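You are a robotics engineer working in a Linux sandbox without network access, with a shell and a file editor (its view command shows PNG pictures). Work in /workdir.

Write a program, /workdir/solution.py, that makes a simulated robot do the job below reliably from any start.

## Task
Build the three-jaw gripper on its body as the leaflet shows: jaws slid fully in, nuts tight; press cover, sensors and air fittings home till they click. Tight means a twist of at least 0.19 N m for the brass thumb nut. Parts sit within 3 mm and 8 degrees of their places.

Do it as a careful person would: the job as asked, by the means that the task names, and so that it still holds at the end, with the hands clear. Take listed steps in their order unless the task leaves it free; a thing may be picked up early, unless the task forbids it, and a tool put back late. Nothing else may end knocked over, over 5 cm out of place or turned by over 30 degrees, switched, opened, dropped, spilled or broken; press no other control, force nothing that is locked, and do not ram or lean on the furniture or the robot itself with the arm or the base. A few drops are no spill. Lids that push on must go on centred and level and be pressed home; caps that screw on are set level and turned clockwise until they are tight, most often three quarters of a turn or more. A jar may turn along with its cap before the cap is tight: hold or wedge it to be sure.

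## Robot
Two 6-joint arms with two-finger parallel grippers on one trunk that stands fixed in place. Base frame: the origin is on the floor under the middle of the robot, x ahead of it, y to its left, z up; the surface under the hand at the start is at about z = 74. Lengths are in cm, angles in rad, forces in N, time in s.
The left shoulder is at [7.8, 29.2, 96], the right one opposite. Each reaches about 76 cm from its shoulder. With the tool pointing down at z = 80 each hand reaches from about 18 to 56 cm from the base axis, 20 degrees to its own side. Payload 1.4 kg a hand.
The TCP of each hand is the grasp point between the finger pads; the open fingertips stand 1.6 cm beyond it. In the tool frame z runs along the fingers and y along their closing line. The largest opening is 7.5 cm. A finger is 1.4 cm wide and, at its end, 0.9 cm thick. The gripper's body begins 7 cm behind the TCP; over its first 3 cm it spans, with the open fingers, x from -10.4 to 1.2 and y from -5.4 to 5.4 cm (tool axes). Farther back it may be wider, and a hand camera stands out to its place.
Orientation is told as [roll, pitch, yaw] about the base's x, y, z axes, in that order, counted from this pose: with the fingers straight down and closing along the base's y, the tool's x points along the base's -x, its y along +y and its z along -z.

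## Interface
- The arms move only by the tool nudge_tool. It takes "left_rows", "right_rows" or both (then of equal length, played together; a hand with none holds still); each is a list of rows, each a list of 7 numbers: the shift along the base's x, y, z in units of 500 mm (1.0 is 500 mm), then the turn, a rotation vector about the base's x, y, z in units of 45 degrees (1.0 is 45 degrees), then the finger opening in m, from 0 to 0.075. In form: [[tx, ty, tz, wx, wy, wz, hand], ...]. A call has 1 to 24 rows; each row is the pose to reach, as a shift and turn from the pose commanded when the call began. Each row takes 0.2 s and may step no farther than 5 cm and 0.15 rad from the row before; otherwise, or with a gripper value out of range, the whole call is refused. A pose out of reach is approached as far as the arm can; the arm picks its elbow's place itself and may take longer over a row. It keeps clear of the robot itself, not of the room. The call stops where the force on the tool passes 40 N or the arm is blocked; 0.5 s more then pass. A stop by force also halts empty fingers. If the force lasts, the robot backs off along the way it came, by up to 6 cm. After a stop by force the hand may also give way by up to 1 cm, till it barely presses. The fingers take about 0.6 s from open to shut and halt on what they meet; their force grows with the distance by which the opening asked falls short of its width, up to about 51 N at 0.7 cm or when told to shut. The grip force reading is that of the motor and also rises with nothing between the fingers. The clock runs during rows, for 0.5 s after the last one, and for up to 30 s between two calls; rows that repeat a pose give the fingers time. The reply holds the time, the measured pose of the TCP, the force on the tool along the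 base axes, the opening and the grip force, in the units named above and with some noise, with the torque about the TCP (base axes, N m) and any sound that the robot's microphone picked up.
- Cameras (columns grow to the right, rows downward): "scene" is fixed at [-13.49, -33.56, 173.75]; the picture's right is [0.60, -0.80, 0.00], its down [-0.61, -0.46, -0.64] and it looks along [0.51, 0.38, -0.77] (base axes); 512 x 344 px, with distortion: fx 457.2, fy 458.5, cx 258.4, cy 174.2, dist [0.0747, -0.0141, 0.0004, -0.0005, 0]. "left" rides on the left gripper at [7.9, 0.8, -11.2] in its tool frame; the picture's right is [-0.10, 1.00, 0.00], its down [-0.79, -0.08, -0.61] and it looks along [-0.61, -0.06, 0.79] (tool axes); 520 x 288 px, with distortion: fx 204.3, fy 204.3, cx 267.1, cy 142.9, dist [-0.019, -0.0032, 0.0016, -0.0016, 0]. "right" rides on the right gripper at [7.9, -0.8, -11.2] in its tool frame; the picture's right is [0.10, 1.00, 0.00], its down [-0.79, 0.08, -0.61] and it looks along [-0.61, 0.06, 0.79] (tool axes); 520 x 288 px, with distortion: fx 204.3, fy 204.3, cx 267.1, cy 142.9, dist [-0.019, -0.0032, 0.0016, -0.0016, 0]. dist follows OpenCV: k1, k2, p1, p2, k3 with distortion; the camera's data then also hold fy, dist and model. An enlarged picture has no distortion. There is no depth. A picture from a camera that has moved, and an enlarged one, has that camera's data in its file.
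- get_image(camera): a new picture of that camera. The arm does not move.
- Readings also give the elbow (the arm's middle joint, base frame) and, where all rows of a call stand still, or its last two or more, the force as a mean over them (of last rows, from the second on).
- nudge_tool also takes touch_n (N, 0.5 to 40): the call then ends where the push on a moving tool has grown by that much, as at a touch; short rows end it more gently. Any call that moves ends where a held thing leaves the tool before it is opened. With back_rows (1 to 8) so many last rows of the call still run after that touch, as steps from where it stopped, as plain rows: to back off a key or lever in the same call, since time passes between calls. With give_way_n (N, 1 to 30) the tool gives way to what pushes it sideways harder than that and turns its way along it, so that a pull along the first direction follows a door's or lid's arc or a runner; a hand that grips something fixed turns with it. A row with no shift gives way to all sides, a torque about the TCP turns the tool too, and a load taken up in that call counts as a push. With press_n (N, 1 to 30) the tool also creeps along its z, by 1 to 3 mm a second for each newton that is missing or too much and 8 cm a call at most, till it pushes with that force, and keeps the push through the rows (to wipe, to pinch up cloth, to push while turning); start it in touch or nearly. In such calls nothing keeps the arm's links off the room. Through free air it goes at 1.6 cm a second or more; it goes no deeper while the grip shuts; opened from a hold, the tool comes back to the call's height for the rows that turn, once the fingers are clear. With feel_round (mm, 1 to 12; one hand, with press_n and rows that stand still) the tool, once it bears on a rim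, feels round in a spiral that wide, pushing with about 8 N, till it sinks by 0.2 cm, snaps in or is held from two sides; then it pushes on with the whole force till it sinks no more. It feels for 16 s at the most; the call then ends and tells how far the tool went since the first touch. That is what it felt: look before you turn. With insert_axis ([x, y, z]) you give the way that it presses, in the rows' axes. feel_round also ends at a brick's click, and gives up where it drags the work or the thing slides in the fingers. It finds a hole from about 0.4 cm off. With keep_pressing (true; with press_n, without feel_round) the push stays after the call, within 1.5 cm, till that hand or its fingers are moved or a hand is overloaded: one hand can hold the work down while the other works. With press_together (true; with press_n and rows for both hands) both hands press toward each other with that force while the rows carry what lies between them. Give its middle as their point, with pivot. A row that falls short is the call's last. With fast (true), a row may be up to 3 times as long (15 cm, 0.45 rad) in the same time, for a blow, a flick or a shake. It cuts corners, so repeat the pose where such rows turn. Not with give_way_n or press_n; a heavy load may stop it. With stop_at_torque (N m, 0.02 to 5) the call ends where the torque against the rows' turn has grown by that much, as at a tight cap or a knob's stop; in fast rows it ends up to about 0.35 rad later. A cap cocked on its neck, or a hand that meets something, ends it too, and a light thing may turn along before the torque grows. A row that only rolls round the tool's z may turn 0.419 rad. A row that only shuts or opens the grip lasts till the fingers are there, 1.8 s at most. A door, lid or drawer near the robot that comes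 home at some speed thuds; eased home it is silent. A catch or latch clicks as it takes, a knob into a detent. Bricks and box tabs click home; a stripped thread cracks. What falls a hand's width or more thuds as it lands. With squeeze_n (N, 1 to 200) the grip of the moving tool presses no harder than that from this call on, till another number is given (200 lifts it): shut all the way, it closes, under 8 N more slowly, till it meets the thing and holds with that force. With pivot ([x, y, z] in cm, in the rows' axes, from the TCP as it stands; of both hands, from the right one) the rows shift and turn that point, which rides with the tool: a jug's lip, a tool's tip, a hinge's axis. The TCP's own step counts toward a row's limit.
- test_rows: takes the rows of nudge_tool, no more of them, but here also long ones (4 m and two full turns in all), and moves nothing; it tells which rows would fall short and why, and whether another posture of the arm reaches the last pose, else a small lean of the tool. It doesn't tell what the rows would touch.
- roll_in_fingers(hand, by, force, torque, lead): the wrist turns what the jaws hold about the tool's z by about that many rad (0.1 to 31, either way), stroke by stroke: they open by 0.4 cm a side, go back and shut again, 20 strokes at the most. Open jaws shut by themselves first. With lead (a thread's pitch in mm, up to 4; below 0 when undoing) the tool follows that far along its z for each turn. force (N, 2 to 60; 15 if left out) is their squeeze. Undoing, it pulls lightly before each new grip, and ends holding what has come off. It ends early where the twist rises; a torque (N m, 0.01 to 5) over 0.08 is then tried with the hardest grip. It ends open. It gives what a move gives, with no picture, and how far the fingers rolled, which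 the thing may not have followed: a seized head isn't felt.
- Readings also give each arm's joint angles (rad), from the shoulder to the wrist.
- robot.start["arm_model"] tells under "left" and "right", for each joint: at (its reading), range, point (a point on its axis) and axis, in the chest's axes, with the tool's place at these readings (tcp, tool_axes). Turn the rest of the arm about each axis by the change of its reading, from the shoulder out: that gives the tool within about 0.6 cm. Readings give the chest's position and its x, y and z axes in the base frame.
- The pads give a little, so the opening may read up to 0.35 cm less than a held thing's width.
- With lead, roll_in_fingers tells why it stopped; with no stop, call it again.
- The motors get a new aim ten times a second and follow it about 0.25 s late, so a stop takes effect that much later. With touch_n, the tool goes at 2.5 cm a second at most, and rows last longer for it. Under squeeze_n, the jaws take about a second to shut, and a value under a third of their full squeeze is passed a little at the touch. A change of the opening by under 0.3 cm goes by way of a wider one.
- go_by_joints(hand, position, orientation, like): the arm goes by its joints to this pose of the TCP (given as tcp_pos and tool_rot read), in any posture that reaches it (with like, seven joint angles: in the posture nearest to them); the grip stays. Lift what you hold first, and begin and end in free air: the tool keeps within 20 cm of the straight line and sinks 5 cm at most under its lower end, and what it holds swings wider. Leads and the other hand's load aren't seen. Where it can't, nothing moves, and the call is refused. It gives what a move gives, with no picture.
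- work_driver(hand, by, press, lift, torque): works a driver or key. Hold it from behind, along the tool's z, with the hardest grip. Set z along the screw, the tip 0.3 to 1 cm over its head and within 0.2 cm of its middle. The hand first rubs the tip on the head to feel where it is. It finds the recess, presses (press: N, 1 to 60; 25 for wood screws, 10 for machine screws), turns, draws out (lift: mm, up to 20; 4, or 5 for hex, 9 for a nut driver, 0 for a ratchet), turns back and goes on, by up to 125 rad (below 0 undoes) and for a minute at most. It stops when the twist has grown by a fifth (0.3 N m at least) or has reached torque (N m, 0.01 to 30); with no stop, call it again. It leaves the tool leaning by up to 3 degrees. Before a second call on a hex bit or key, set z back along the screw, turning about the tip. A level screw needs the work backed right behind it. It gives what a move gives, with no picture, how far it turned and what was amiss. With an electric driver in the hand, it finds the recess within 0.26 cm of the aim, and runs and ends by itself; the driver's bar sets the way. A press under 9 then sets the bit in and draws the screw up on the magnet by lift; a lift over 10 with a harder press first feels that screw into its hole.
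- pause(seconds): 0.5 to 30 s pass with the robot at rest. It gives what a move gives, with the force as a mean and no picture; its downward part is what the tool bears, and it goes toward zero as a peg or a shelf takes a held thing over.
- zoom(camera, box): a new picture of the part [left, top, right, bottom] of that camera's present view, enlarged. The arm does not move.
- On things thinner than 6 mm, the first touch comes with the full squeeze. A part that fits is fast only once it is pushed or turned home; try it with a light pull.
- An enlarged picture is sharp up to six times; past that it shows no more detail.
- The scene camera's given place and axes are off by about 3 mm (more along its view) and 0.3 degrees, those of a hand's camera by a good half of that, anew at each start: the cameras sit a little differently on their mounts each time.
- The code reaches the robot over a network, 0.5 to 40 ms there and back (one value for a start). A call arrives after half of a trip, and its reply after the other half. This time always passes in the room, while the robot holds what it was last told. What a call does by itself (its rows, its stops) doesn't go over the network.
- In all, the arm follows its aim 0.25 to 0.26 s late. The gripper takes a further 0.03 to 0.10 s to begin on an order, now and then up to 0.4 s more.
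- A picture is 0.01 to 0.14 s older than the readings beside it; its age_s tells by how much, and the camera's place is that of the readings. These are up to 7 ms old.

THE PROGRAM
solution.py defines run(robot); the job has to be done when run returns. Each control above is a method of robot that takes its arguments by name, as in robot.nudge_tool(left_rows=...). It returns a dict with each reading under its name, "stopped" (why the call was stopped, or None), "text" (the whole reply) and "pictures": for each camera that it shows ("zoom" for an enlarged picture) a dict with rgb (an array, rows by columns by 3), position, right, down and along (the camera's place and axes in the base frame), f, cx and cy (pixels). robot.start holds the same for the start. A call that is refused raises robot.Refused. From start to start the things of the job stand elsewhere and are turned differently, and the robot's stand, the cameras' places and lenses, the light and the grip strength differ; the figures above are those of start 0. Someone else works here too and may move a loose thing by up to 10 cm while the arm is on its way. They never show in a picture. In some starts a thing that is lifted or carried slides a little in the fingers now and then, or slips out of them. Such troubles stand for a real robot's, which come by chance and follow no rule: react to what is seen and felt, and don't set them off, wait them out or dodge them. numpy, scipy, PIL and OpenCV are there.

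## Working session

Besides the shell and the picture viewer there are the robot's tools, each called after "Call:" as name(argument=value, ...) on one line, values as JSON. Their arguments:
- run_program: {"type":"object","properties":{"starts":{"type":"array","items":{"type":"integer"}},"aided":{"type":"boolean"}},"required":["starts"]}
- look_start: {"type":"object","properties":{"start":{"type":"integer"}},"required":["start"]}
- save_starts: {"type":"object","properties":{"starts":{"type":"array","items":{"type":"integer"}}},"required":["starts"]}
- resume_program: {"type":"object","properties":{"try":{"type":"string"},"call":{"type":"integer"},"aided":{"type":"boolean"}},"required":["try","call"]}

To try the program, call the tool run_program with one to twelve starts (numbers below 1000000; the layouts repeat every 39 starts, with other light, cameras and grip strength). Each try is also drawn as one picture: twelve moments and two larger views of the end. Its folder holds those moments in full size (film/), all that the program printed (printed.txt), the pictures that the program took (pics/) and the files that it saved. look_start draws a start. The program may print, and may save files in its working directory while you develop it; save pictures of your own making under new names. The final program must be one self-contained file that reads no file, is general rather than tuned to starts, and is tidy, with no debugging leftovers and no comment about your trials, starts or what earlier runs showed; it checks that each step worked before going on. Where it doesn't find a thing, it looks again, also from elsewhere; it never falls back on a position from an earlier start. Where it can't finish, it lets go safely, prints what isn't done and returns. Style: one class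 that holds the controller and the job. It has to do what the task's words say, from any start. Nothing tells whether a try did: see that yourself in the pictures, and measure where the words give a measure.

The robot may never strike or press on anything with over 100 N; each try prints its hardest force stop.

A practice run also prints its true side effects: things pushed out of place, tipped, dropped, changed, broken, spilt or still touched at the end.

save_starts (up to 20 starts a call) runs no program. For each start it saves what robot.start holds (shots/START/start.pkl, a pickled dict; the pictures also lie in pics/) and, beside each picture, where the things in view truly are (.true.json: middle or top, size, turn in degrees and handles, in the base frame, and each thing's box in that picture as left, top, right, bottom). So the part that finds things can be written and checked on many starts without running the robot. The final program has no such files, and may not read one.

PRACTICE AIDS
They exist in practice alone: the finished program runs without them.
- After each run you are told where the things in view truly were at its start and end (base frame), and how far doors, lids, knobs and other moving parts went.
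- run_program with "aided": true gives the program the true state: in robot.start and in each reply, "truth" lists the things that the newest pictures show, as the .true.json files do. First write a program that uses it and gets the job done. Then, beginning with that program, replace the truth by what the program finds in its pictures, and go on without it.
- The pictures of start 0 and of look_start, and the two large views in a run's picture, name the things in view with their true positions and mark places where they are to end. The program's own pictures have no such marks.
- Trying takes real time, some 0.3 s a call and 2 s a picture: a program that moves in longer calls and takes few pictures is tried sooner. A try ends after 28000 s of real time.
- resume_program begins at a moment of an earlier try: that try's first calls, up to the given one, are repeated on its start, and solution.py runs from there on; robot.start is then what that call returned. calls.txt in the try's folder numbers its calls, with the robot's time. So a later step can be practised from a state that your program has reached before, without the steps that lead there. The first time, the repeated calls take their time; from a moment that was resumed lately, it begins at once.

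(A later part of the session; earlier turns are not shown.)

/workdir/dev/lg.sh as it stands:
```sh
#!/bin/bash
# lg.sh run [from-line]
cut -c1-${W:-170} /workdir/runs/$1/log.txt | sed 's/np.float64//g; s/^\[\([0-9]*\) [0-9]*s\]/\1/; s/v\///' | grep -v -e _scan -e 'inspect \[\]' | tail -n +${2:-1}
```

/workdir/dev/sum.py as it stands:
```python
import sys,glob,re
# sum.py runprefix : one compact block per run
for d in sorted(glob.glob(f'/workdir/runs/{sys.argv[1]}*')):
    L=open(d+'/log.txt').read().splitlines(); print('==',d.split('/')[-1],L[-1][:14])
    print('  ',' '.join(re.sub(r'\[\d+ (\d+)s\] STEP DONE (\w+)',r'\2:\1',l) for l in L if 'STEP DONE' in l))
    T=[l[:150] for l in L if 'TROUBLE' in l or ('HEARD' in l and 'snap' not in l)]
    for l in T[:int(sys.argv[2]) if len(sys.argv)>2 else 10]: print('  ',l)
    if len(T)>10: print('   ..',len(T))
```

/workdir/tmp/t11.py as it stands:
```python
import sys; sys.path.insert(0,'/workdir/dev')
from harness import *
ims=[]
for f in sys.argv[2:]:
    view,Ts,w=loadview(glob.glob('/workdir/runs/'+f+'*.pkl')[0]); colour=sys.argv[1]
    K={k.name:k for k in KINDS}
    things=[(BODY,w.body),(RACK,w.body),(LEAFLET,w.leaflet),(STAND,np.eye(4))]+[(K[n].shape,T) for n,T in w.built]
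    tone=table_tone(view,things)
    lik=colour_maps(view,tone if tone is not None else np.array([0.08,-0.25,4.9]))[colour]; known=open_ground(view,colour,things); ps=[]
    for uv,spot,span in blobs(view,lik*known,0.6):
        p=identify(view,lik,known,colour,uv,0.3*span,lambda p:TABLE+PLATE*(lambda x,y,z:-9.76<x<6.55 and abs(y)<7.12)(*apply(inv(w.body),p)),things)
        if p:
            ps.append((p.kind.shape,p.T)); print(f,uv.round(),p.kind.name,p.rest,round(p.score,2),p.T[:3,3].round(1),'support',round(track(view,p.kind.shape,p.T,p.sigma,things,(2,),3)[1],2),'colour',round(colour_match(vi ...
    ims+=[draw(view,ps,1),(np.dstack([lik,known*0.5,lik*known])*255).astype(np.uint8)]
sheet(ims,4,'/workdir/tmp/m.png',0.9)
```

Call:
run_program(starts=[44,46,49,55,66,71,74,75,77,65])

```text
start 44: the program ran to its end; ended at 1669 s after 1261 calls; force stops 0; side effects: none; picture: runs/038_start44/film.png
truly, at the start (base frame, cm): red buffer ring middle [43.5, 26.8, 74.6], turned 113.0 degrees; steel piston middle [67.2, 35.2, 75.7], turned 107.0 degrees; dark steel jaw middle [43.6, 13.3, 76.9], turned -126.0 degrees; blue stepped block middle [31.4, 19.9, 75.1], turned 44.0 degrees; green grip sleeve middle [58.9, 13.7, 75.1], turned 142.0 degrees; dark steel jaw middle [52.7, 39.9, 76.9], turned -67.0 degrees; blue stepped block middle [44.2, 39.6, 75.1], turned -168.0 degrees; green grip sleeve middle [38.8, 14.1, 75.1], turned -180.0 degrees; dark steel jaw middle [61.5, 21.4, 76.9], turned -171.0 degrees; blue stepped block middle [50.0, 13.2, 75.1], turned -56.0 degrees; green grip sleeve middle [35.8, -38.0, 75.1], turned 93.0 degrees; black round cover middle [65.4, -8.7, 74.7], turned -109.0 degrees; brass thumb nut middle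 [44.4, -19.5, 74.7], turned -112.0 degrees; brass thumb nut middle [58.8, -9.1, 74.7], turned -150.0 degrees; brass thumb nut middle [65.4, -15.7, 74.7], turned -168.0 degrees; orange sensor middle [35.6, 0.2, 76.7], turned 118.0 degrees
truly, at the end (base frame, cm): blue stepped block middle [53.4, 0.0, 80.8], turned 1.0 degrees; green grip sleeve middle [52.9, 0.0, 82.2], turned 132.0 degrees; dark steel jaw middle [47.3, -2.9, 81.1], turned -121.0 degrees; blue stepped block middle [46.7, 3.9, 80.8], turned 120.0 degrees; dark steel jaw middle [52.2, 0.0, 81.1], turned 0.0 degrees; blue stepped block middle [46.7, -3.9, 80.8], turned -120.0 degrees; green grip sleeve middle [47.0, -3.4, 82.2], turned 82.0 degrees; black round cover middle [49.0, 0.0, 80.4], turned -78.0 degrees; brass thumb nut middle [47.0, -3.5, 84.6], turned -79.0 degrees; brass thumb nut middle [47.0, 3.4, 84.6], turned -174.0 degrees; brass thumb nut middle [52.9, 0.0, 84.0], turned -160.0 degrees; orange sensor middle [41.0, 3.9, 78.6], turned 37.0 degrees; orange sensor middle [41.0, -3.9, 78.6], turned 166.0 degrees; blue air fitting middle [41.0, 1.3, 77.9], turned -128.0 degrees; blue air fitting middle [41.0, -1.3, 77.9], turned -56.0 degrees
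Trouble: the block cannot be gripped as planned.
Trouble: the fitting cannot be gripped as planned.
The gripper is built.
real 2804 cpu 252

start 46: the program ran to its end; ended at 1287 s after 998 calls; force stops 0; side effects: none; picture: runs/038_start46/film.png
truly, at the start (base frame, cm): red buffer ring middle [23.0, 51.6, 74.6], turned -132.0 degrees; steel piston middle [20.3, 39.1, 75.7], turned 28.0 degrees; dark steel jaw middle [37.1, 25.7, 76.9], turned 31.0 degrees; blue stepped block middle [26.4, 41.8, 75.1], turned -79.0 degrees; green grip sleeve middle [26.7, 13.4, 75.1], turned 143.0 degrees; dark steel jaw middle [19.9, 17.8, 76.9], turned -46.0 degrees; blue stepped block middle [32.7, 36.9, 75.1], turned -103.0 degrees; green grip sleeve middle [27.2, -10.8, 75.1], turned 24.0 degrees; dark steel jaw middle [53.7, 40.8, 76.9], turned 10.0 degrees; blue stepped block middle [38.9, 48.8, 75.1], turned 154.0 degrees; green grip sleeve middle [39.5, -25.4, 75.1], turned -50.0 degrees; black round cover middle [28.4, 22.4, 74.7], turned 144.0 degrees; brass thumb nut middle [51.4, -27.3, 74.7], turned 133.0 degrees; brass thumb nut middle [35.7, -16.3, 74.7], turned -117.0 degrees; brass thumb nut middle [49.5, 3.6, 74.7], turned -91.0 degrees; orange sensor middle [47.0, 4.4, 74.7], turned 22.0 degrees
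truly, at the end (base frame, cm): dark steel jaw middle [37.4, 7.1, 81.1], turned -120.0 degrees; blue stepped block middle [43.4, 10.0, 80.8], turned 1.0 degrees; green grip sleeve middle [42.8, 10.0, 82.2], turned -89.0 degrees; dark steel jaw middle [42.2, 10.0, 81.1], turned -1.0 degrees; blue stepped block middle [36.8, 6.1, 80.8], turned -120.0 degrees; green grip sleeve middle [37.0, 6.5, 82.2], turned -86.0 degrees; black round cover middle [38.9, 10.0, 80.4], turned 62.0 degrees; brass thumb nut middle [37.0, 13.4, 84.6], turned 100.0 degrees; brass thumb nut middle [37.0, 6.5, 84.6], turned 127.0 degrees; brass thumb nut middle [42.9, 10.0, 84.0], turned -158.0 degrees; orange sensor middle [31.0, 13.9, 78.6], turned -71.0 degrees
Trouble: the left hand does not get to its place.
Trouble: no sensor is found that can be gripped.
The gripper is built.
real 2297 cpu 201

start 49: the program ran to its end; ended at 1478 s after 1141 calls; force stops 0; side effects: none; picture: runs/038_start49/film.png
truly, at the start (base frame, cm): red buffer ring middle [34.7, 22.3, 74.6], turned -161.0 degrees; steel piston middle [43.0, 11.3, 75.7], turned 155.0 degrees; dark steel jaw middle [35.4, 11.8, 76.9], turned 72.0 degrees; blue stepped block middle [47.4, 25.8, 75.1], turned -26.0 degrees; green grip sleeve middle [36.8, -23.6, 75.1], turned 7.0 degrees; dark steel jaw middle [49.7, 11.0, 76.9], turned -75.0 degrees; blue stepped block middle [55.8, 9.8, 75.1], turned 159.0 degrees; green grip sleeve middle [35.3, -6.8, 75.1], turned 29.0 degrees; dark steel jaw middle [72.0, 38.1, 76.9], turned -9.0 degrees; blue stepped block middle [65.1, 0.7, 75.1], turned 123.0 degrees; green grip sleeve middle [33.9, -43.0, 75.1], turned 65.0 degrees; black round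 cover middle [66.9, 19.4, 74.7], turned -167.0 degrees; brass thumb nut middle [69.1, -35.4, 74.7], turned 15.0 degrees; brass thumb nut middle [42.6, -38.7, 74.7], turned 123.0 degrees; brass thumb nut middle [51.4, -18.0, 74.7], turned 78.0 degrees; orange sensor middle [45.9, -29.5, 76.7], turned 133.0 degrees
truly, at the end (base frame, cm): dark steel jaw middle [52.4, -2.2, 81.1], turned 119.0 degrees; blue stepped block middle [58.4, -5.0, 80.8], turned 0.0 degrees; green grip sleeve middle [52.0, -1.6, 82.2], turned 136.0 degrees; blue stepped block middle [51.8, -1.2, 80.8], turned 119.0 degrees; green grip sleeve middle [52.0, -8.5, 82.2], turned -36.0 degrees; blue stepped block middle [51.8, -8.9, 80.8], turned -120.0 degrees; green grip sleeve middle [58.0, -5.0, 82.2], turned 31.0 degrees; black round cover middle [54.0, -5.0, 80.4], turned 150.0 degrees; brass thumb nut middle [57.9, -5.0, 84.0], turned 35.0 degrees; brass thumb nut middle [52.0, -8.5, 84.6], turned 178.0 degrees; brass thumb nut middle [52.0, -1.6, 84.6], turned 36.0 degrees; orange sensor middle [46.0, -8.9, 78.6], turned -56.0 degrees; orange sensor middle [46.0, -1.1, 78.6], turned -24.0 degrees; blue air fitting middle [46.0, -6.3, 77.9], turned 148.0 degrees; blue air fitting middle [46.0, -3.7, 77.9], turned -24.0 degrees
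Trouble: the fingers did not close on the jaw.
Trouble: the sensor has been moved.
The gripper is built.
real 2581 cpu 207

start 55: the program ran to its end; ended at 1604 s after 1213 calls; force stops 0; side effects: none; picture: runs/038_start55/film.png
truly, at the start (base frame, cm): red buffer ring middle [24.0, -5.6, 74.6], turned -126.0 degrees; steel piston middle [21.4, -19.7, 75.7], turned -66.0 degrees; dark steel jaw middle [20.1, 34.3, 76.9], turned -167.0 degrees; blue stepped block middle [42.0, 13.9, 75.1], turned -169.0 degrees; green grip sleeve middle [55.3, -27.7, 75.1], turned 151.0 degrees; dark steel jaw middle [30.9, 17.0, 76.9], turned -25.0 degrees; blue stepped block middle [55.9, 15.3, 75.1], turned 101.0 degrees; green grip sleeve middle [36.2, -40.8, 75.1], turned -19.0 degrees; dark steel jaw middle [25.5, 30.8, 76.9], turned -103.0 degrees; blue stepped block middle [25.1, 0.8, 75.1], turned -153.0 degrees; green grip sleeve middle [57.5, -19.6, 75.1], turned -88.0 degrees; black round cover middle [32.5, 10.8, 74.7], turned -72.0 degrees; brass thumb nut middle [30.8, -20.9, 74.7], turned 25.0 degrees; brass thumb nut middle [37.7, -28.0, 74.7], turned 156.0 degrees; brass thumb nut middle [47.4, -14.6, 74.7], turned -74.0 degrees; orange sensor middle [53.2, 8.9, 76.7], turned -141.0 degrees
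truly, at the end (base frame, cm): dark steel jaw middle [42.2, -5.0, 81.1], turned -1.0 degrees; blue stepped block middle [36.8, -1.2, 80.8], turned 119.0 degrees; green grip sleeve middle [37.0, -1.6, 82.2], turned -116.0 degrees; dark steel jaw middle [37.4, -2.2, 81.1], turned 119.0 degrees; blue stepped block middle [43.4, -5.0, 80.8], turned -1.0 degrees; green grip sleeve middle [42.9, -5.0, 82.2], turned -83.0 degrees; black round cover middle [39.0, -5.0, 80.4], turned -13.0 degrees; brass thumb nut middle [37.0, -1.6, 84.6], turned 67.0 degrees; brass thumb nut middle [37.0, -8.5, 84.6], turned 25.0 degrees; brass thumb nut middle [42.9, -5.0, 84.0], turned -150.0 degrees; orange sensor middle [31.0, -1.1, 78.6], turned 127.0 degrees
Trouble: the jaw is held so that its place is out of reach.
Trouble: the cover is held so that it cannot be put in.
Trouble: the cover is held so that it cannot be put in.
Trouble: the fitting does not go in.
Trouble: the fitting cannot be gripped as planned.
The gripper is built.
real 2750 cpu 241

start 66: the program ran to its end; ended at 479 s after 447 calls; force stops 0; side effects: none; picture: runs/038_start66/film.png
truly, at the start (base frame, cm): red buffer ring middle [30.3, 10.5, 74.6], turned -172.0 degrees; steel piston middle [20.1, -2.1, 75.7], turned -14.0 degrees; dark steel jaw middle [49.6, 10.4, 76.9], turned -28.0 degrees; blue stepped block middle [25.9, 27.0, 75.1], turned -76.0 degrees; green grip sleeve middle [25.9, -14.6, 75.1], turned 16.0 degrees; dark steel jaw middle [31.7, 20.8, 76.9], turned -113.0 degrees; blue stepped block middle [42.2, 21.7, 75.1], turned 110.0 degrees; green grip sleeve middle [25.4, -6.3, 75.1], turned 152.0 degrees; dark steel jaw middle [45.0, 30.8, 76.9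], turned -46.0 degrees; blue stepped block middle [55.3, 30.7, 75.1], turned -167.0 degrees; green grip sleeve middle [31.9, -28.0, 75.1], turned 92.0 degrees; black round cover middle [41.2, 11.0, 74.7], turned -133.0 degrees; brass thumb nut middle [51.5, -0.4, 74.7], turned -61.0 degrees; brass thumb nut middle [38.3, -19.9, 74.7], turned -98.0 degrees; brass thumb nut middle [51.9, -20.1, 74.7], turned -147.0 degrees; orange sensor middle [33.3, 1.6, 77.5], turned 123.0 degrees
truly, at the end (base frame, cm): red buffer ring middle [39.0, -5.0, 76.8], turned 154.0 degrees; steel piston middle [20.1, -2.1, 75.7], turned -14.0 degrees; dark steel jaw middle [49.6, 10.4, 76.9], turned -28.0 degrees; blue stepped block middle [25.9, 27.0, 75.1], turned -76.0 degrees; green grip sleeve middle [25.9, -14.6, 75.1], turned 16.0 degrees; dark steel jaw middle [31.7, 20.8, 76.9], turned -113.0 degrees; blue stepped block middle [42.2, 21.7, 75.1], turned 110.0 degrees; green grip sleeve middle [25.4, -6.3, 75.1], turned 152.0 degrees; dark steel jaw middle [45.0, 30.8, 76.9], turned -46.0 degrees; blue stepped block middle [55.3, 30.7, 75.1], turned -167.0 degrees; green grip sleeve middle [31.9, -28.0, 75.1], turned 92.0 degrees; black round cover middle [41.2, 11.0, 74.7], turned -133.0 degrees; brass thumb nut middle [51.5, -0.4, 74.7], turned -61.0 degrees; brass thumb nut middle [38.3, -19.9, 74.7], turned -98.0 degrees; brass thumb nut middle [51.9, -20.1, 74.7], turned -147.0 degrees; orange sensor middle [33.3, 1.6, 77.5], turned 123.0 degrees
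Trouble: the piston is no longer where it was.
Trouble: the piston is no longer where it was.
Trouble: the piston is no longer where it was.
Trouble: the piston is no longer where it was.
Trouble: the piston is no longer where it was.
Trouble: the piston is no longer where it was.
Trouble: the piston is no longer where it was.
Trouble: the piston is no longer where it was.
Trouble: the piston is no longer where it was.
Trouble: the piston is no longer where it was.
Trouble: the piston is no longer where it was.
Trouble: the piston is no longer where it was.
real 862 cpu 139

start 71: the program ran to its end; ended at 1674 s after 1249 calls; force stops 0; side effects: none; picture: runs/038_start71/film.png
truly, at the start (base frame, cm): red buffer ring middle [25.4, 25.1, 74.6], turned -82.0 degrees; steel piston middle [33.5, -15.8, 75.7], turned 113.0 degrees; dark steel jaw middle [33.3, 17.8, 76.9], turned 98.0 degrees; blue stepped block middle [41.4, 22.8, 75.1], turned -133.0 degrees; green grip sleeve middle [44.8, -36.9, 75.1], turned 117.0 degrees; dark steel jaw middle [43.8, 27.7, 76.9], turned 1.0 degrees; blue stepped block middle [55.0, 42.5, 75.1], turned 84.0 degrees; green grip sleeve middle [23.9, -3.1, 75.1], turned 91.0 degrees; dark steel jaw middle [31.6, 7.9, 76.9], turned -27.0 degrees; blue stepped block middle [35.2, 34.4, 75.1], turned -35.0 degrees; green grip sleeve middle [60.1, -15.8, 75.1], turned -113.0 degrees; black round cover middle [53.6, 30.4, 74.7], turned -117.0 degrees; brass thumb nut middle [28.8, -34.8, 74.7], turned 27.0 degrees; brass thumb nut middle [57.8, -20.1, 74.7], turned 5.0 degrees; brass thumb nut middle [37.5, -33.3, 74.7], turned 71.0 degrees; orange sensor middle [41.6, -6.1, 77.5], turned 5.0 degrees
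truly, at the end (base frame, cm): dark steel jaw middle [47.2, 0.0, 81.1], turned 0.0 degrees; blue stepped block middle [41.8, 3.9, 80.8], turned 119.0 degrees; green grip sleeve middle [42.0, -3.4, 82.2], turned 112.0 degrees; blue stepped block middle [48.5, 0.0, 80.8], turned 0.0 degrees; green grip sleeve middle [42.0, 3.4, 82.2], turned 123.0 degrees; dark steel jaw middle [42.3, -2.9, 81.1], turned -121.0 degrees; blue stepped block middle [41.7, -3.9, 80.8], turned -121.0 degrees; green grip sleeve middle [48.0, 0.0, 82.2], turned -110.0 degrees; black round cover middle [44.0, 0.0, 80.4], turned -115.0 degrees; brass thumb nut middle [47.9, 0.0, 84.0], turned -34.0 degrees; brass thumb nut middle [42.0, 3.4, 84.6], turned -25.0 degrees; brass thumb nut middle [42.0, -3.5, 84.6], turned 133.0 degrees; orange sensor middle [36.0, -3.9, 78.6], turned 26.0 degrees; orange sensor middle [36.0, 3.9, 78.6], turned -25.0 degrees; blue air fitting middle [36.0, -1.3, 77.9], turned -66.0 degrees; blue air fitting middle [36.0, 1.3, 77.9], turned 134.0 degrees
The gripper is built.
real 2890 cpu 265

start 74: the program ran to its end; ended at 1354 s after 1060 calls; force stops 1, the hardest at 40 N; side effects: none; picture: runs/038_start74/film.png
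truly, at the start (base frame, cm): red buffer ring middle [27.2, 8.9, 74.6], turned -40.0 degrees; steel piston middle [43.7, 16.4, 75.7], turned -79.0 degrees; dark steel jaw middle [22.9, 16.2, 76.9], turned 91.0 degrees; blue stepped block middle [43.2, 35.6, 75.1], turned -145.0 degrees; green grip sleeve middle [24.1, -4.7, 75.1], turned -176.0 degrees; dark steel jaw middle [28.5, 35.2, 76.9], turned 87.0 degrees; blue stepped block middle [27.9, 44.0, 75.1], turned -81.0 degrees; green grip sleeve middle [30.7, -14.1, 75.1], turned -70.0 degrees; dark steel jaw middle [37.7, 23.1, 76.9], turned 124.0 degrees; blue stepped block middle [40.8, 29.4, 75.1], turned -27.0 degrees; green grip sleeve middle [54.5, 10.1, 75.1], turned -134.0 degrees; black round cover middle [51.9, 19.8, 74.7], turned -6.0 degrees; brass thumb nut middle [36.1, -20.6, 74.7], turned 13.0 degrees; brass thumb nut middle [51.6, -12.8, 74.7], turned -121.0 degrees; brass thumb nut middle [62.2, -23.2, 74.7], turned 67.0 degrees; orange sensor middle [29.4, -5.1, 74.7], turned -9.0 degrees
truly, at the end (base frame, cm): dark steel jaw middle [42.2, 5.0, 81.1], turned -1.0 degrees; blue stepped block middle [36.8, 8.8, 80.8], turned 120.0 degrees; green grip sleeve middle [37.1, 8.4, 82.2], turned -145.0 degrees; dark steel jaw middle [37.3, 7.8, 81.1], turned 119.0 degrees; blue stepped block middle [43.4, 5.0, 80.8], turned 0.0 degrees; green grip sleeve middle [42.9, 5.0, 82.2], turned -22.0 degrees; dark steel jaw middle [37.3, 2.1, 81.1], turned -121.0 degrees; blue stepped block middle [36.8, 1.1, 80.8], turned -121.0 degrees; green grip sleeve middle [37.0, 1.5, 82.2], turned 151.0 degrees; black round cover middle [39.0, 5.0, 80.4], turned -174.0 degrees; brass thumb nut middle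 [37.0, 8.4, 84.6], turned -116.0 degrees; brass thumb nut middle [37.0, 1.5, 84.6], turned -167.0 degrees; brass thumb nut middle [42.9, 5.0, 84.0], turned 86.0 degrees; orange sensor middle [31.0, 8.9, 78.6], turned -37.0 degrees; orange sensor middle [31.0, 1.1, 78.6], turned 126.0 degrees; blue air fitting middle [31.0, 6.3, 77.9], turned 123.0 degrees
Trouble: the block cannot be gripped as planned.
Trouble: the fitting does not click.
Trouble: the right arm was stopped: stopped in row 3 (right hand): the force on the tool passed its limit at 40 N (the readings are from after the stop); the commanded pose is now the measured one.
The gripper is built.
real 2459 cpu 203

start 75: the program ran to its end; ended at 1525 s after 1115 calls; force stops 0; side effects: none; picture: runs/038_start75/film.png
truly, at the start (base frame, cm): red buffer ring middle [37.8, -2.8, 74.6], turned -177.0 degrees; steel piston middle [44.6, 14.1, 75.7], turned -98.0 degrees; dark steel jaw middle [55.6, 34.4, 76.9], turned 96.0 degrees; blue stepped block middle [48.6, 6.6, 75.1], turned -166.0 degrees; green grip sleeve middle [39.1, -10.2, 75.1], turned -152.0 degrees; dark steel jaw middle [52.9, 18.5, 76.9], turned 71.0 degrees; blue stepped block middle [39.4, 23.3, 75.1], turned 123.0 degrees; green grip sleeve middle [52.5, -23.2, 75.1], turned -22.0 degrees; dark steel jaw middle [58.3, -0.9, 76.9], turned 161.0 degrees; blue stepped block middle [32.7, 13.8, 75.1], turned 40.0 degrees; green grip sleeve middle [42.6, -37.6, 75.1], turned 47.0 degrees; black round cover middle [38.7, 5.3, 74.7], turned 7.0 degrees; brass thumb nut middle [65.7, -27.5, 74.7], turned 136.0 degrees; brass thumb nut middle [45.7, -29.7, 74.7], turned 129.0 degrees; brass thumb nut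 middle [46.5, -22.7, 74.7], turned -71.0 degrees; orange sensor middle [69.4, -37.2, 76.7], turned 113.0 degrees
truly, at the end (base frame, cm): dark steel jaw middle [52.4, -7.2, 81.1], turned 119.0 degrees; blue stepped block middle [51.7, -13.9, 80.8], turned -121.0 degrees; green grip sleeve middle [58.0, -10.0, 82.2], turned -95.0 degrees; dark steel jaw middle [57.2, -10.0, 81.1], turned -1.0 degrees; blue stepped block middle [51.8, -6.1, 80.8], turned 121.0 degrees; green grip sleeve middle [52.0, -13.5, 82.2], turned 26.0 degrees; dark steel jaw middle [52.3, -12.9, 81.1], turned -120.0 degrees; blue stepped block middle [58.5, -10.0, 80.8], turned 0.0 degrees; green grip sleeve middle [52.0, -6.6, 82.2], turned 56.0 degrees; black round cover middle [54.0, -10.0, 80.4], turned -161.0 degrees; brass thumb nut middle [57.9, -10.0, 84.0], turned 140.0 degrees; brass thumb nut middle [52.0, -13.5, 84.6], turned 161.0 degrees; brass thumb nut middle [52.0, -6.6, 84.6], turned -36.0 degrees; orange sensor middle [46.0, -6.1, 78.6], turned -180.0 degrees; orange sensor middle [46.0, -13.9, 78.6], turned -110.0 degrees; blue air fitting middle [46.0, -11.3, 77.9], turned -130.0 degrees
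Trouble: the fingers did not close on the jaw.
The gripper is built.
real 2656 cpu 219

start 77: the program ran to its end; ended at 1385 s after 1041 calls; force stops 0; side effects: none; picture: runs/038_start77/film.png
truly, at the start (base frame, cm): red buffer ring middle [41.9, 16.5, 74.6], turned 119.0 degrees; steel piston middle [41.0, 9.7, 75.7], turned -63.0 degrees; dark steel jaw middle [30.8, -19.1, 76.9], turned 75.0 degrees; blue stepped block middle [28.7, -8.0, 75.1], turned -96.0 degrees; green grip sleeve middle [59.9, -12.0, 75.1], turned -66.0 degrees; dark steel jaw middle [25.8, 6.6, 76.9], turned 45.0 degrees; blue stepped block middle [31.1, 36.0, 75.1], turned -18.0 degrees; green grip sleeve middle [54.5, -14.6, 75.1], turned 63.0 degrees; dark steel jaw middle [28.4, 23.9, 76.9], turned 88.0 degrees; blue stepped block middle [34.3, 17.5, 75.1], turned 19.0 degrees; green grip sleeve middle [36.2, -16.2, 75.1], turned 97.0 degrees; black round cover middle [54.9, 6.6, 74.7], turned 70.0 degrees; brass thumb nut middle [45.9, -46.0, 74.7], turned -72.0 degrees; brass thumb nut middle [30.2, -34.5, 74.7], turned 86.0 degrees; brass thumb nut middle [39.4, -24.4, 74.7], turned -5.0 degrees; orange sensor middle [45.0, -34.7, 76.7], turned 36.0 degrees
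truly, at the end (base frame, cm): dark steel jaw middle [42.3, -2.2, 81.1], turned 119.0 degrees; blue stepped block middle [41.7, -8.8, 80.8], turned -121.0 degrees; green grip sleeve middle [42.0, -1.6, 82.2], turned 5.0 degrees; dark steel jaw middle [42.3, -7.9, 81.1], turned -121.0 degrees; blue stepped block middle [41.8, -1.2, 80.8], turned 119.0 degrees; green grip sleeve middle [48.0, -5.0, 82.2], turned 64.0 degrees; dark steel jaw middle [47.2, -5.0, 81.1], turned -1.0 degrees; blue stepped block middle [48.4, -5.1, 80.8], turned -2.0 degrees; green grip sleeve middle [42.0, -8.4, 82.2], turned -159.0 degrees; black round cover middle [44.0, -5.0, 80.4], turned 88.0 degrees; brass thumb nut middle [42.0, -1.6, 84.6], turned -72.0 degrees; brass thumb nut middle [47.9, -5.0, 84.0], turned -173.0 degrees; brass thumb nut middle [42.0, -8.4, 84.6], turned 62.0 degrees; orange sensor middle [36.0, -8.9, 78.6], turned 131.0 degrees; orange sensor middle [36.0, -1.1, 78.6], turned -126.0 degrees; blue air fitting middle [36.0, -6.3, 77.9], turned 127.0 degrees
The gripper is built.
real 2444 cpu 209

start 65: the program ran to its end; ended at 1612 s after 1242 calls; force stops 0; side effects: none; picture: runs/038_start65/film.png
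truly, at the start (base frame, cm): red buffer ring middle [54.0, 12.4, 74.6], turned -142.0 degrees; steel piston middle [45.6, 8.4, 75.7], turned -61.0 degrees; dark steel jaw middle [52.3, 4.3, 76.9], turned -14.0 degrees; blue stepped block middle [67.9, 4.4, 75.1], turned -40.0 degrees; green grip sleeve middle [41.5, -34.0, 75.1], turned 175.0 degrees; dark steel jaw middle [43.1, 16.9, 76.9], turned -120.0 degrees; blue stepped block middle [55.0, 33.7, 75.1], turned -133.0 degrees; green grip sleeve middle [50.5, -44.4, 75.1], turned -86.0 degrees; dark steel jaw middle [68.2, -4.0, 76.9], turned 157.0 degrees; blue stepped block middle [37.4, 19.3, 75.1], turned 126.0 degrees; green grip sleeve middle [44.6, -41.6, 75.1], turned 66.0 degrees; black round cover middle [37.3, -8.5, 74.7], turned -102.0 degrees; brass thumb nut middle [44.7, -30.0, 74.7], turned -172.0 degrees; brass thumb nut middle [66.2, -21.3, 74.7], turned 104.0 degrees; brass thumb nut middle [71.3, -25.5, 74.7], turned -175.0 degrees; orange sensor middle [37.9, -35.8, 76.7], turned -116.0 degrees
truly, at the end (base frame, cm): dark steel jaw middle [52.4, -12.8, 81.1], turned -120.0 degrees; blue stepped block middle [58.4, -10.0, 80.8], turned 0.0 degrees; green grip sleeve middle [52.0, -6.5, 82.2], turned -164.0 degrees; dark steel jaw middle [52.3, -7.1, 81.1], turned 119.0 degrees; blue stepped block middle [51.8, -13.8, 80.8], turned -122.0 degrees; green grip sleeve middle [57.9, -10.0, 82.2], turned -60.0 degrees; blue stepped block middle [51.7, -6.1, 80.8], turned 120.0 degrees; green grip sleeve middle [52.0, -13.4, 82.2], turned 66.0 degrees; black round cover middle [53.9, -10.0, 80.4], turned -99.0 degrees; brass thumb nut middle [52.0, -13.4, 84.6], turned 75.0 degrees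; brass thumb nut middle [52.0, -6.5, 84.6], turned 84.0 degrees; brass thumb nut middle [57.9, -10.0, 84.0], turned -152.0 degrees; orange sensor middle [46.0, -13.9, 78.6], turned 57.0 degrees; orange sensor middle [46.0, -6.1, 78.6], turned -129.0 degrees; blue air fitting middle [46.0, -11.3, 77.9], turned -97.0 degrees; blue air fitting middle [46.0, -8.7, 78.0], turned -138.0 degrees
Trouble: the fingers did not close on the jaw.
Trouble: the block cannot be gripped as planned.
Trouble: the block cannot be gripped as planned.
The gripper is built.
real 2740 cpu 236
```

```bash
cd /workdir; python3 dev/sum.py 038 6 | cut -c1-130; W=170 dev/lg.sh 038_start66 | grep -n -e plan -e SHORT -e edges -e piston | head -30
```

```text
== 038_start44 [1259 1663s] S
   ring:157 piston:191 jaw:419 cover:459 block:689 sleeve:812 nut:1370 fitting:1559 sensor:1646 nut:1663
   [487 601s] TROUBLE the block cannot be gripped as planned
   [1071 1424s] TROUBLE the fitting cannot be gripped as planned
== 038_start46 [996 1282s] ST
   ring:139 piston:176 jaw:379 cover:419 block:527 sleeve:652 nut:1030 fitting:1134 sensor:1270 nut:1282
   [224 254s] TROUBLE the left hand does not get to its place
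   [903 1165s] TROUBLE no sensor is found that can be gripped
== 038_start49 [1139 1472s] S
   ring:140 piston:175 jaw:359 cover:399 block:575 sleeve:687 nut:1275 fitting:1347 sensor:1456 nut:1472
   [185 196s] TROUBLE the fingers did not close on the jaw
   [1085 1399s] TROUBLE the sensor has been moved
== 038_start55 [1211 1599s] S
   ring:138 piston:173 jaw:396 cover:490 block:680 sleeve:803 nut:1198 fitting:1508 sensor:1589 nut:1599
   [284 338s] TROUBLE the jaw is held so that its place is out of reach
   [347 420s] TROUBLE the cover is held so that it cannot be put in
   [370 446s] TROUBLE the cover is held so that it cannot be put in
   [1011 1352s] TROUBLE the fitting does not go in
   [1017 1356s] TROUBLE in recovery the fitting is held so that its place is out of reach
   [1023 1360s] TROUBLE in recovery the fitting is held so that its place is out of reach
== 038_start65 [1240 1607s] S
   ring:121 piston:164 jaw:435 cover:471 block:818 sleeve:915 nut:1455 fitting:1522 sensor:1597 nut:1607
   [279 349s] TROUBLE the fingers did not close on the jaw
   [534 675s] TROUBLE the block cannot be gripped as planned
   [576 730s] TROUBLE the block cannot be gripped as planned
== 038_start66 [447 478s] ABO
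   ring:143
   [154 165s] TROUBLE the piston is no longer where it was
   [177 189s] TROUBLE the piston is no longer where it was
   [201 218s] TROUBLE the piston is no longer where it was
   [224 244s] TROUBLE the piston is no longer where it was
   [247 269s] TROUBLE the piston is no longer where it was
   [279 303s] TROUBLE the piston is no longer where it was
   .. 12
== 038_start71 [1247 1669s] S
   ring:227 piston:266 jaw:404 cover:438 block:681 sleeve:804 nut:1439 fitting:1567 sensor:1651 nut:1669
== 038_start74 [1058 1349s] S
   ring:143 piston:212 jaw:345 cover:394 block:513 sleeve:613 nut:1059 fitting:1200 sensor:1339 nut:1349
   [338 401s] TROUBLE the block cannot be gripped as planned
   [890 1146s] TROUBLE the fitting does not click
   [981 1253s] TROUBLE the right arm was stopped: stopped in row 3 (right hand): the force on the tool passed its limit at 40 N (t
== 038_start75 [1113 1521s] S
   ring:131 piston:165 jaw:356 cover:402 block:709 sleeve:809 nut:1350 fitting:1429 sensor:1509 nut:1521
   [172 187s] TROUBLE the fingers did not close on the jaw
== 038_start77 [1039 1380s] S
   ring:136 piston:178 jaw:381 cover:424 block:576 sleeve:683 nut:1178 fitting:1250 sensor:1364 nut:1380
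38:56 028_inspect [('piston', 0, 0.54)]
49:104 plan ring ((1.3051983846780377), 'right', array([30.596, 10.924, 73.681]), array([39.19 , -5.076, 79.2  ]))
67:136 plan piston ((5.688765053521633), 'left', array([20.192, -2.009, 73.888]), array([24.,  0., 74.]))
68:141 SHORT , approached as far as the arm can: row 5 (row 5: the arm would meet the robot's body; short by 1.4 cm and 0.0 rad)
70:144 by edges piston 0.564
71:149 by edges piston 0.393
72:154 by edges piston 0.41
73:154 TROUBLE the piston is no longer where it was
74:162 079_inspect [('piston', 0, 0.63)]
75:162 plan piston ((5.705222658309371), 'left', array([20.188, -2.148, 73.758]), array([24.,  0., 74.]))
76:167 by edges piston 0.38
77:172 by edges piston 0.51
78:177 by edges piston 0.493
79:177 TROUBLE the piston is no longer where it was
80:185 090_inspect [('piston', 0, 0.64)]
81:186 plan piston ((5.9074813081910555), 'left', array([20.003, -2.05 , 73.555]), array([24.,  0., 74.]))
82:188 SHORT , approached as far as the arm can: row 20 (row 20: the arm would meet the robot's body; short by 2.4 cm and 0.0 rad)
84:191 by edges piston 0.516
85:192 SHORT , approached as far as the arm can: row 3 (row 3: the arm would meet the robot's body; short by 2.0 cm and 0.0 rad)
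87:196 by edges piston 0.559
88:197 SHORT , approached as far as the arm can: row 3 (row 3: the arm would meet the robot's body; short by 1.8 cm and 0.0 rad)
90:201 by edges piston 0.552
91:201 TROUBLE the piston is no longer where it was
92:209 102_inspect [('piston', 0, 0.62)]
93:209 plan piston ((5.692496714174386), 'left', array([20.27 , -2.029, 73.732]), array([24.,  0., 74.]))
94:211 SHORT , approached as far as the arm can: row 18 (row 18: the arm would meet the robot's body; short by 1.6 cm and 0.0 rad)
96:214 by edges piston 0.443
97:219 by edges piston 0.503
98:224 by edges piston 0.393
99:224 TROUBLE the piston is no longer where it was
```

```bash
cd /workdir; sed -n '/plan piston/,+22p' runs/038_start66/log.txt | head -16 | cut -c1-100; python3 tmp/t11.py grey 038_start66/v/{069,071,073,079}_; python3 - <<'EOF'
import cv2,numpy as np,glob
a=cv2.imread('/workdir/tmp/m.png'); fs=sorted(glob.glob('/workdir/runs/038_start66/v/0[67]*_scan.jpg'))[-6:-2]; print(fs)
b=np.hstack([cv2.resize(cv2.imread(f),(a.shape[1]//4,a.shape[1]//4*288//520)) for f in fs]); cv2.imwrite('/workdir/tmp/m.png',np.vstack([a[:,:b.shape[1]],b]))
EOF
```

```text
[136 143s] plan piston (np.float64(5.688765053521633), 'left', array([20.192, -2.009, 73.888]), arra
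[141 157s] SHORT , approached as far as the arm can: row 5 (row 5: the arm would meet the robot's bo
righ
[143 158s] v/070_scan 18
[144 158s] by edges piston 0.564
[144 158s] v/071_inspect []
[148 161s] v/072_inspect []
[148 161s] v/073_scan 17
[149 161s] by edges piston 0.393
[149 161s] v/074_inspect []
[153 165s] v/075_inspect []
[153 165s] v/076_scan 17
[154 165s] by edges piston 0.41
[154 165s] v/077_inspect []
[154 165s] TROUBLE the piston is no longer where it was
[158 170s] v/078_scan 17
038_start66/v/071_ [285.  43.] jaw 0 0.08 [20.9 -2.  74.2] support 0.17 colour 0.44
038_start66/v/073_ [267.  30.] jaw 2 0.18 [21.6 -1.4 75.1] support 0.36 colour 0.56
038_start66/v/079_ [257. 140.] piston 0 0.63 [20.2 -2.1 73.8] support 0.67 colour 0.92
['/workdir/runs/038_start66/v/070_scan.jpg', '/workdir/runs/038_start66/v/073_scan.jpg']
```

View /workdir/tmp/m.png

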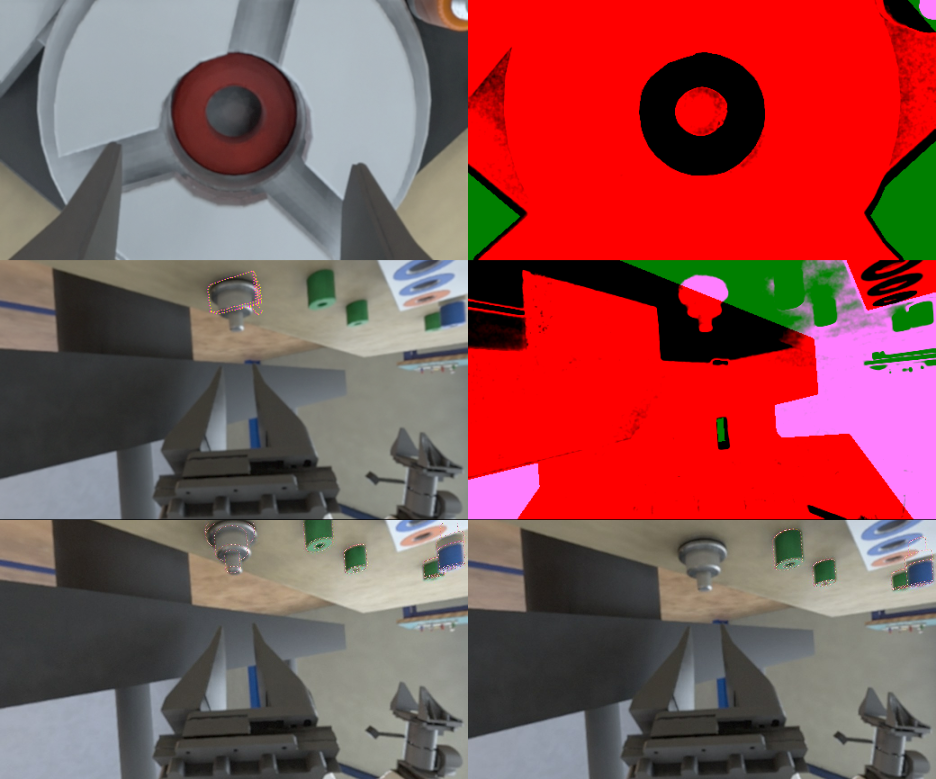

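```bash
cd /workdir; for r in 49 65 75; do grep -B6 -A1 'did not close' runs/038_start$r/log.txt | grep -v -e inspect -e scan| cut -c1-150; echo; done; grep -B8 'does not get to its' runs/038_start46/log.txt | cut -c1-150;  echo; grep -B7 '40 N' runs/038_start74/log.txt | cut -c1-150; echo; grep -B12 'does not click' runs/038_start74/log.txt | cut -c1-150
```

```text
[181 190s] v/091_between 0.797 [-0.018 -0.093 -0.147] [-0.004 -0.001 -0.006]
[183 195s] reach [-0.135  0.083 -0.091]
[184 195s] v/092_between 0.768 [-0.117 -0.008  0.11 ] [0.007 0.    0.028]
[185 196s] gripped jaw left 1.29 0.6 pitch 24.098
[185 196s] TROUBLE the fingers did not close on the jaw

[271 339s] by edges jaw 0.929
[275 343s] v/107_between 0.865 [ 0.182 -0.071 -0.151] [-0.    -0.001 -0.002]
[277 347s] reach [-0.037  0.044 -0.19 ]
[278 347s] v/108_between 0.801 [ 0.125 -0.055  0.115] [ 0.001  0.001 -0.008]
[279 349s] gripped jaw left 1.27 0.6 pitch 52.828
[279 349s] TROUBLE the fingers did not close on the jaw

[168 181s] v/079_between 0.638 [ 0.061 -0.024 -0.046] [-0.019  0.008  0.012]
[170 185s] reach [ 0.042 -0.029  0.024]
[171 185s] v/080_between 0.607 [ 0.116 -0.099  0.03 ] [ 0.003 -0.    -0.004]
[172 187s] gripped jaw left 1.28 0.6 pitch 29.335
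[172 187s] TROUBLE the fingers did not close on the jaw

[210 232s] v/099_done jaw 0.78 [-0.009 -0.021 -0.09  -0.008  0.026 -0.009]
[210 232s] plan jaw (np.float64(0.7716991811132523), 'left', array([54.104, 41.073, 74.021]), array([42.966, 10.008, 78.274]))
[214 238s] v/100_scan 17
[215 238s] v/101_inspect [('jaw', 0, 0.57)]
[220 244s] v/102_between 0.433 [ 0.169 -0.378 -0.259] [-0.015 -0.011 -0.021]
[222 249s] reach [0.511 0.13  0.713]
[223 252s] reach [0.489 0.128 0.688]
[224 254s] reach [0.374 0.11  0.65 ]
[224 254s] TROUBLE the left hand does not get to its place

[975 1248s] v/396_inspect []
[979 1251s] v/397_between 0.606 [-0.252 -0.198  0.146] [-0.004 -0.012 -0.009]
[981 1253s] SHORT t: 1252.9
left_tcp_pos: [26.1, 57.71, 98.41]
left_tool_rot: [-0.003, -0.267, 0.893]
left_ft_force: [-0.2, -0.5, -0.9]
le
[981 1253s] TROUBLE the right arm was stopped: stopped in row 3 (right hand): the force on the tool passed its limit at 40 N (the readings are from af

[877 1130s] v/366_held 0.709 0.744 [-0.006  0.001  0.012 -0.    -0.    -0.126] [-0.016  0.005  0.922]
[878 1130s] v/367_body 0.781 [-0.031  0.013  0.121 -0.007 -0.002  0.001]
[879 1133s] dip (0, 0) [-0.     0.    -0.039  0.043 -0.058]
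[880 1134s] probe [-0.124 -0.02  -0.218]
[881 1137s] dip (0, 0) [-0.     0.007  0.049 -0.085 -0.4  ]
[882 1138s] probe [ 0.02  -0.116 -1.015]
[883 1138s] press 7 [-0.099 -0.246  0.276]
[884 1139s] press 10 [-0.095 -0.282  0.292]
[885 1140s] press 14 [-0.062 -0.254  0.213]
[886 1141s] press 18 [-0.053 -0.264  0.123]
[887 1141s] press 22 [-0.083 -0.27   0.071]
[888 1142s] press 25 [-0.036 -0.251  0.011]
[890 1146s] TROUBLE the fitting does not click
```

```bash
cd /workdir; python3 - <<'EOF'
import re,glob,numpy as np
for run in ('036','038'):
    v=np.array([[float(x) for x in re.findall(r'-?\d+\.\d*',l.split('reach')[1])] for f in glob.glob(f'runs/{run}*/log.txt') for l in open(f) if '] reach [' in l])
    print(run,len(v),np.median(v,0),np.percentile(v[:,2],[5,25,75,95]))
EOF
grep -v -e inspect -e scan runs/038_start55/log.txt | sed -n '/^\[27[0-9] /,/^\[40[0-9] /p' | cut -c1-150 | sed 's/np.float64//'
```

```text
036 443 [-0.002 -0.001 -0.012] [-0.2807 -0.1075  0.08    0.2708]
038 515 [-0.03   0.009 -0.024] [-0.2955 -0.102   0.0735  0.3409]
[271 323s] reach [-0.197  0.019 -0.041]
[272 323s] v/115_between 0.811 [ 0.02  -0.139  0.082] [ 0.002 -0.001 -0.005]
[273 324s] gripped jaw left 0.42 0.6 pitch 23.89
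[275 326s] v/116_held 0.486 0.473 [-0.592  0.092 -1.956  0.001  0.     0.072] [1.309 0.092 2.522]
[275 326s] bring 0.454 [42.952 -5.077 78.274]
[278 331s] v/117_held 0.623 0.517 [ 0.681 -0.08  -0.641  0.002 -0.002  0.13 ] [0.946 0.012 3.384]
[279 331s] v/118_body 0.82 [-0.063 -0.076  0.059  0.006 -0.    -0.001]
[281 335s] v/119_held 0.86 0.86 [ 0.234 -0.036 -0.435 -0.016 -0.129  0.06 ] [ 0.908 -0.023  3.876]
[282 335s] v/120_body 0.763 [ 0.055 -0.004  0.037 -0.001  0.004 -0.004]
[284 338s] TROUBLE the jaw is held so that its place is out of reach
[284 338s] bring 0.238 [46.453 28.453 74.   ]
[289 348s] set down [-0.128  0.022 -0.097] [ 0.2 -0.4  2.7]
[290 348s] set down [-0.07   0.032 -0.133] [ 1.6 -0.5  6.5]
[293 352s] plan jaw ((0.9160313064089765), 'left', array([46.453, 28.453, 74.   ]), array([42.952, -5.077, 78.274]))
[303 359s] v/125_between 0.856 [ 0.117 -0.013 -0.15 ] [-0.009 -0.008  0.003]
[305 363s] reach [-0.083  0.062 -0.06 ]
[306 363s] v/126_between 0.83 [0.065 0.02  0.04 ] [-0.004  0.     0.001]
[307 365s] gripped jaw left 0.42 0.6 pitch 23.12
[309 366s] v/127_held 0.856 0.85 [-0.2   -0.012  0.21   0.002  0.001 -0.002] [-0.053 -0.012  0.785]
[309 366s] bring 0.587 [42.952 -5.077 78.274]
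[312 370s] v/128_held 0.837 0.839 [ 0.02  -0.003 -0.003  0.001  0.    -0.03 ] [-0.071 -0.014  0.796]
[313 370s] v/129_body 0.744 [-0.07  -0.092  0.024  0.002  0.004 -0.004]
[315 374s] v/130_held 0.844 0.845 [ 0.124 -0.017 -0.108  0.002  0.005 -0.007] [-0.142 -0.031  0.944]
[316 374s] v/131_body 0.729 [ 0.017 -0.039  0.059  0.     0.     0.002]
[318 378s] land 3.675 [ 3.702  0.25  -0.29 ] -0.088
[319 380s] hop -0.088 [ 3.731  0.025 -0.229]
[320 382s] hop -0.088 [ 3.73  -0.08  -0.216]
[321 385s] shove (-4, 0, -2.5) [ 2.281 -0.116 -0.211] [ 0.002  0.042 -0.012]
[322 385s] v/132_held 0.834 0.837 [ 0.01   0.003 -0.011 -0.     0.001  0.003] [-0.147 -0.028  0.958]
[323 388s] push [ 0.374 -0.194 -0.148] [-0.001  0.013 -0.007]
[324 391s] push [-0.044 -0.16  -0.208] [-0.004  0.006 -0.001]
[329 396s] v/133_body 0.707 [-0.006 -0.058  0.086 -0.006 -0.001  0.002]
[329 396s] v/134_done jaw 0.778 [ 0.054 -0.035 -0.112  0.007  0.024 -0.004]
[329 396s] STEP DONE jaw
[329 396s] plan cover ((1.7101698980325062), 'right', array([32.511, 10.481, 74.037]), array([39.112, -5.082, 79.64 ]))
[341 413s] v/138_between 0.647 [ 0.025 -0.036 -0.044] [-0.004 -0.    -0.014]
[343 417s] reach [-0.007 -0.098 -0.033]
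[344 417s] v/139_between 0.644 [0.011 0.01  0.073] [-0.    -0.001  0.   ]
[345 419s] gripped cover right 4.42 4.6 pitch 12.268
[347 420s] v/140_held 0.638 0.635 [ 0.004  0.003 -0.011  0.    -0.    -0.055] [-0.124  0.003  1.03 ]
[347 420s] bring inf [39.112 -5.082 79.64 ]
[347 420s] TROUBLE the cover is held so that it cannot be put in
[347 420s] bring 0.373 [30. 12. 74.]
[352 429s] set down [-0.011 -0.002  0.37 ] [-0.8 -2.5  6. ]
[355 432s] plan cover ((1.716224267547735), 'right', array([30., 12., 74.]), array([39.112, -5.082, 79.64 ]))
[364 439s] v/144_between 0.656 [ 0.056 -0.065 -0.04 ] [-0.006 -0.002  0.003]
[366 443s] reach [-0.017 -0.003  0.057]
[367 443s] v/145_between 0.647 [-0.125  0.147  0.117] [0.001 0.    0.004]
[368 444s] gripped cover right 4.45 4.6 pitch 12.392
[370 446s] v/146_held 0.657 0.654 [ 0.008  0.001 -0.015 -0.002 -0.001 -0.091] [-0.079  0.001  1.074]
[370 446s] bring inf [39.112 -5.082 79.64 ]
[370 446s] TROUBLE the cover is held so that it cannot be put in
[370 446s] bring 0.366 [30. 12. 74.]
[376 455s] set down [-0.076 -0.057  0.369] [-0.5  1.1  5. ]
[379 459s] plan cover ((1.716224267547735), 'right', array([30., 12., 74.]), array([39.112, -5.082, 79.64 ]))
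[389 466s] v/152_between 0.652 [ 0.027 -0.048 -0.041] [-0.006 -0.001  0.031]
[391 470s] reach [-0.012 -0.084 -0.023]
[392 470s] v/153_between 0.624 [ 0.077 -0.03   0.05 ] [-0.    -0.    -0.012]
[393 472s] gripped cover right 4.43 4.6 pitch 12.402
[395 473s] v/154_held 0.647 0.648 [ 0.003  0.004 -0.002 -0.001 -0.001  0.006] [-0.105  0.004  1.049]
[395 473s] bring 1.06 [39.112 -5.082 79.64 ]
[398 478s] v/155_held 0.618 0.614 [-0.004  0.002  0.003 -0.002 -0.    -0.057] [-0.101  0.005  1.046]
[399 478s] v/156_body 0.677 [ 0.02   0.141 -0.026  0.009  0.004 -0.001]
[401 483s] v/157_held 0.608 0.608 [-0.004 -0.     0.004 -0.     0.    -0.003] [-0.098  0.005  1.041]
```

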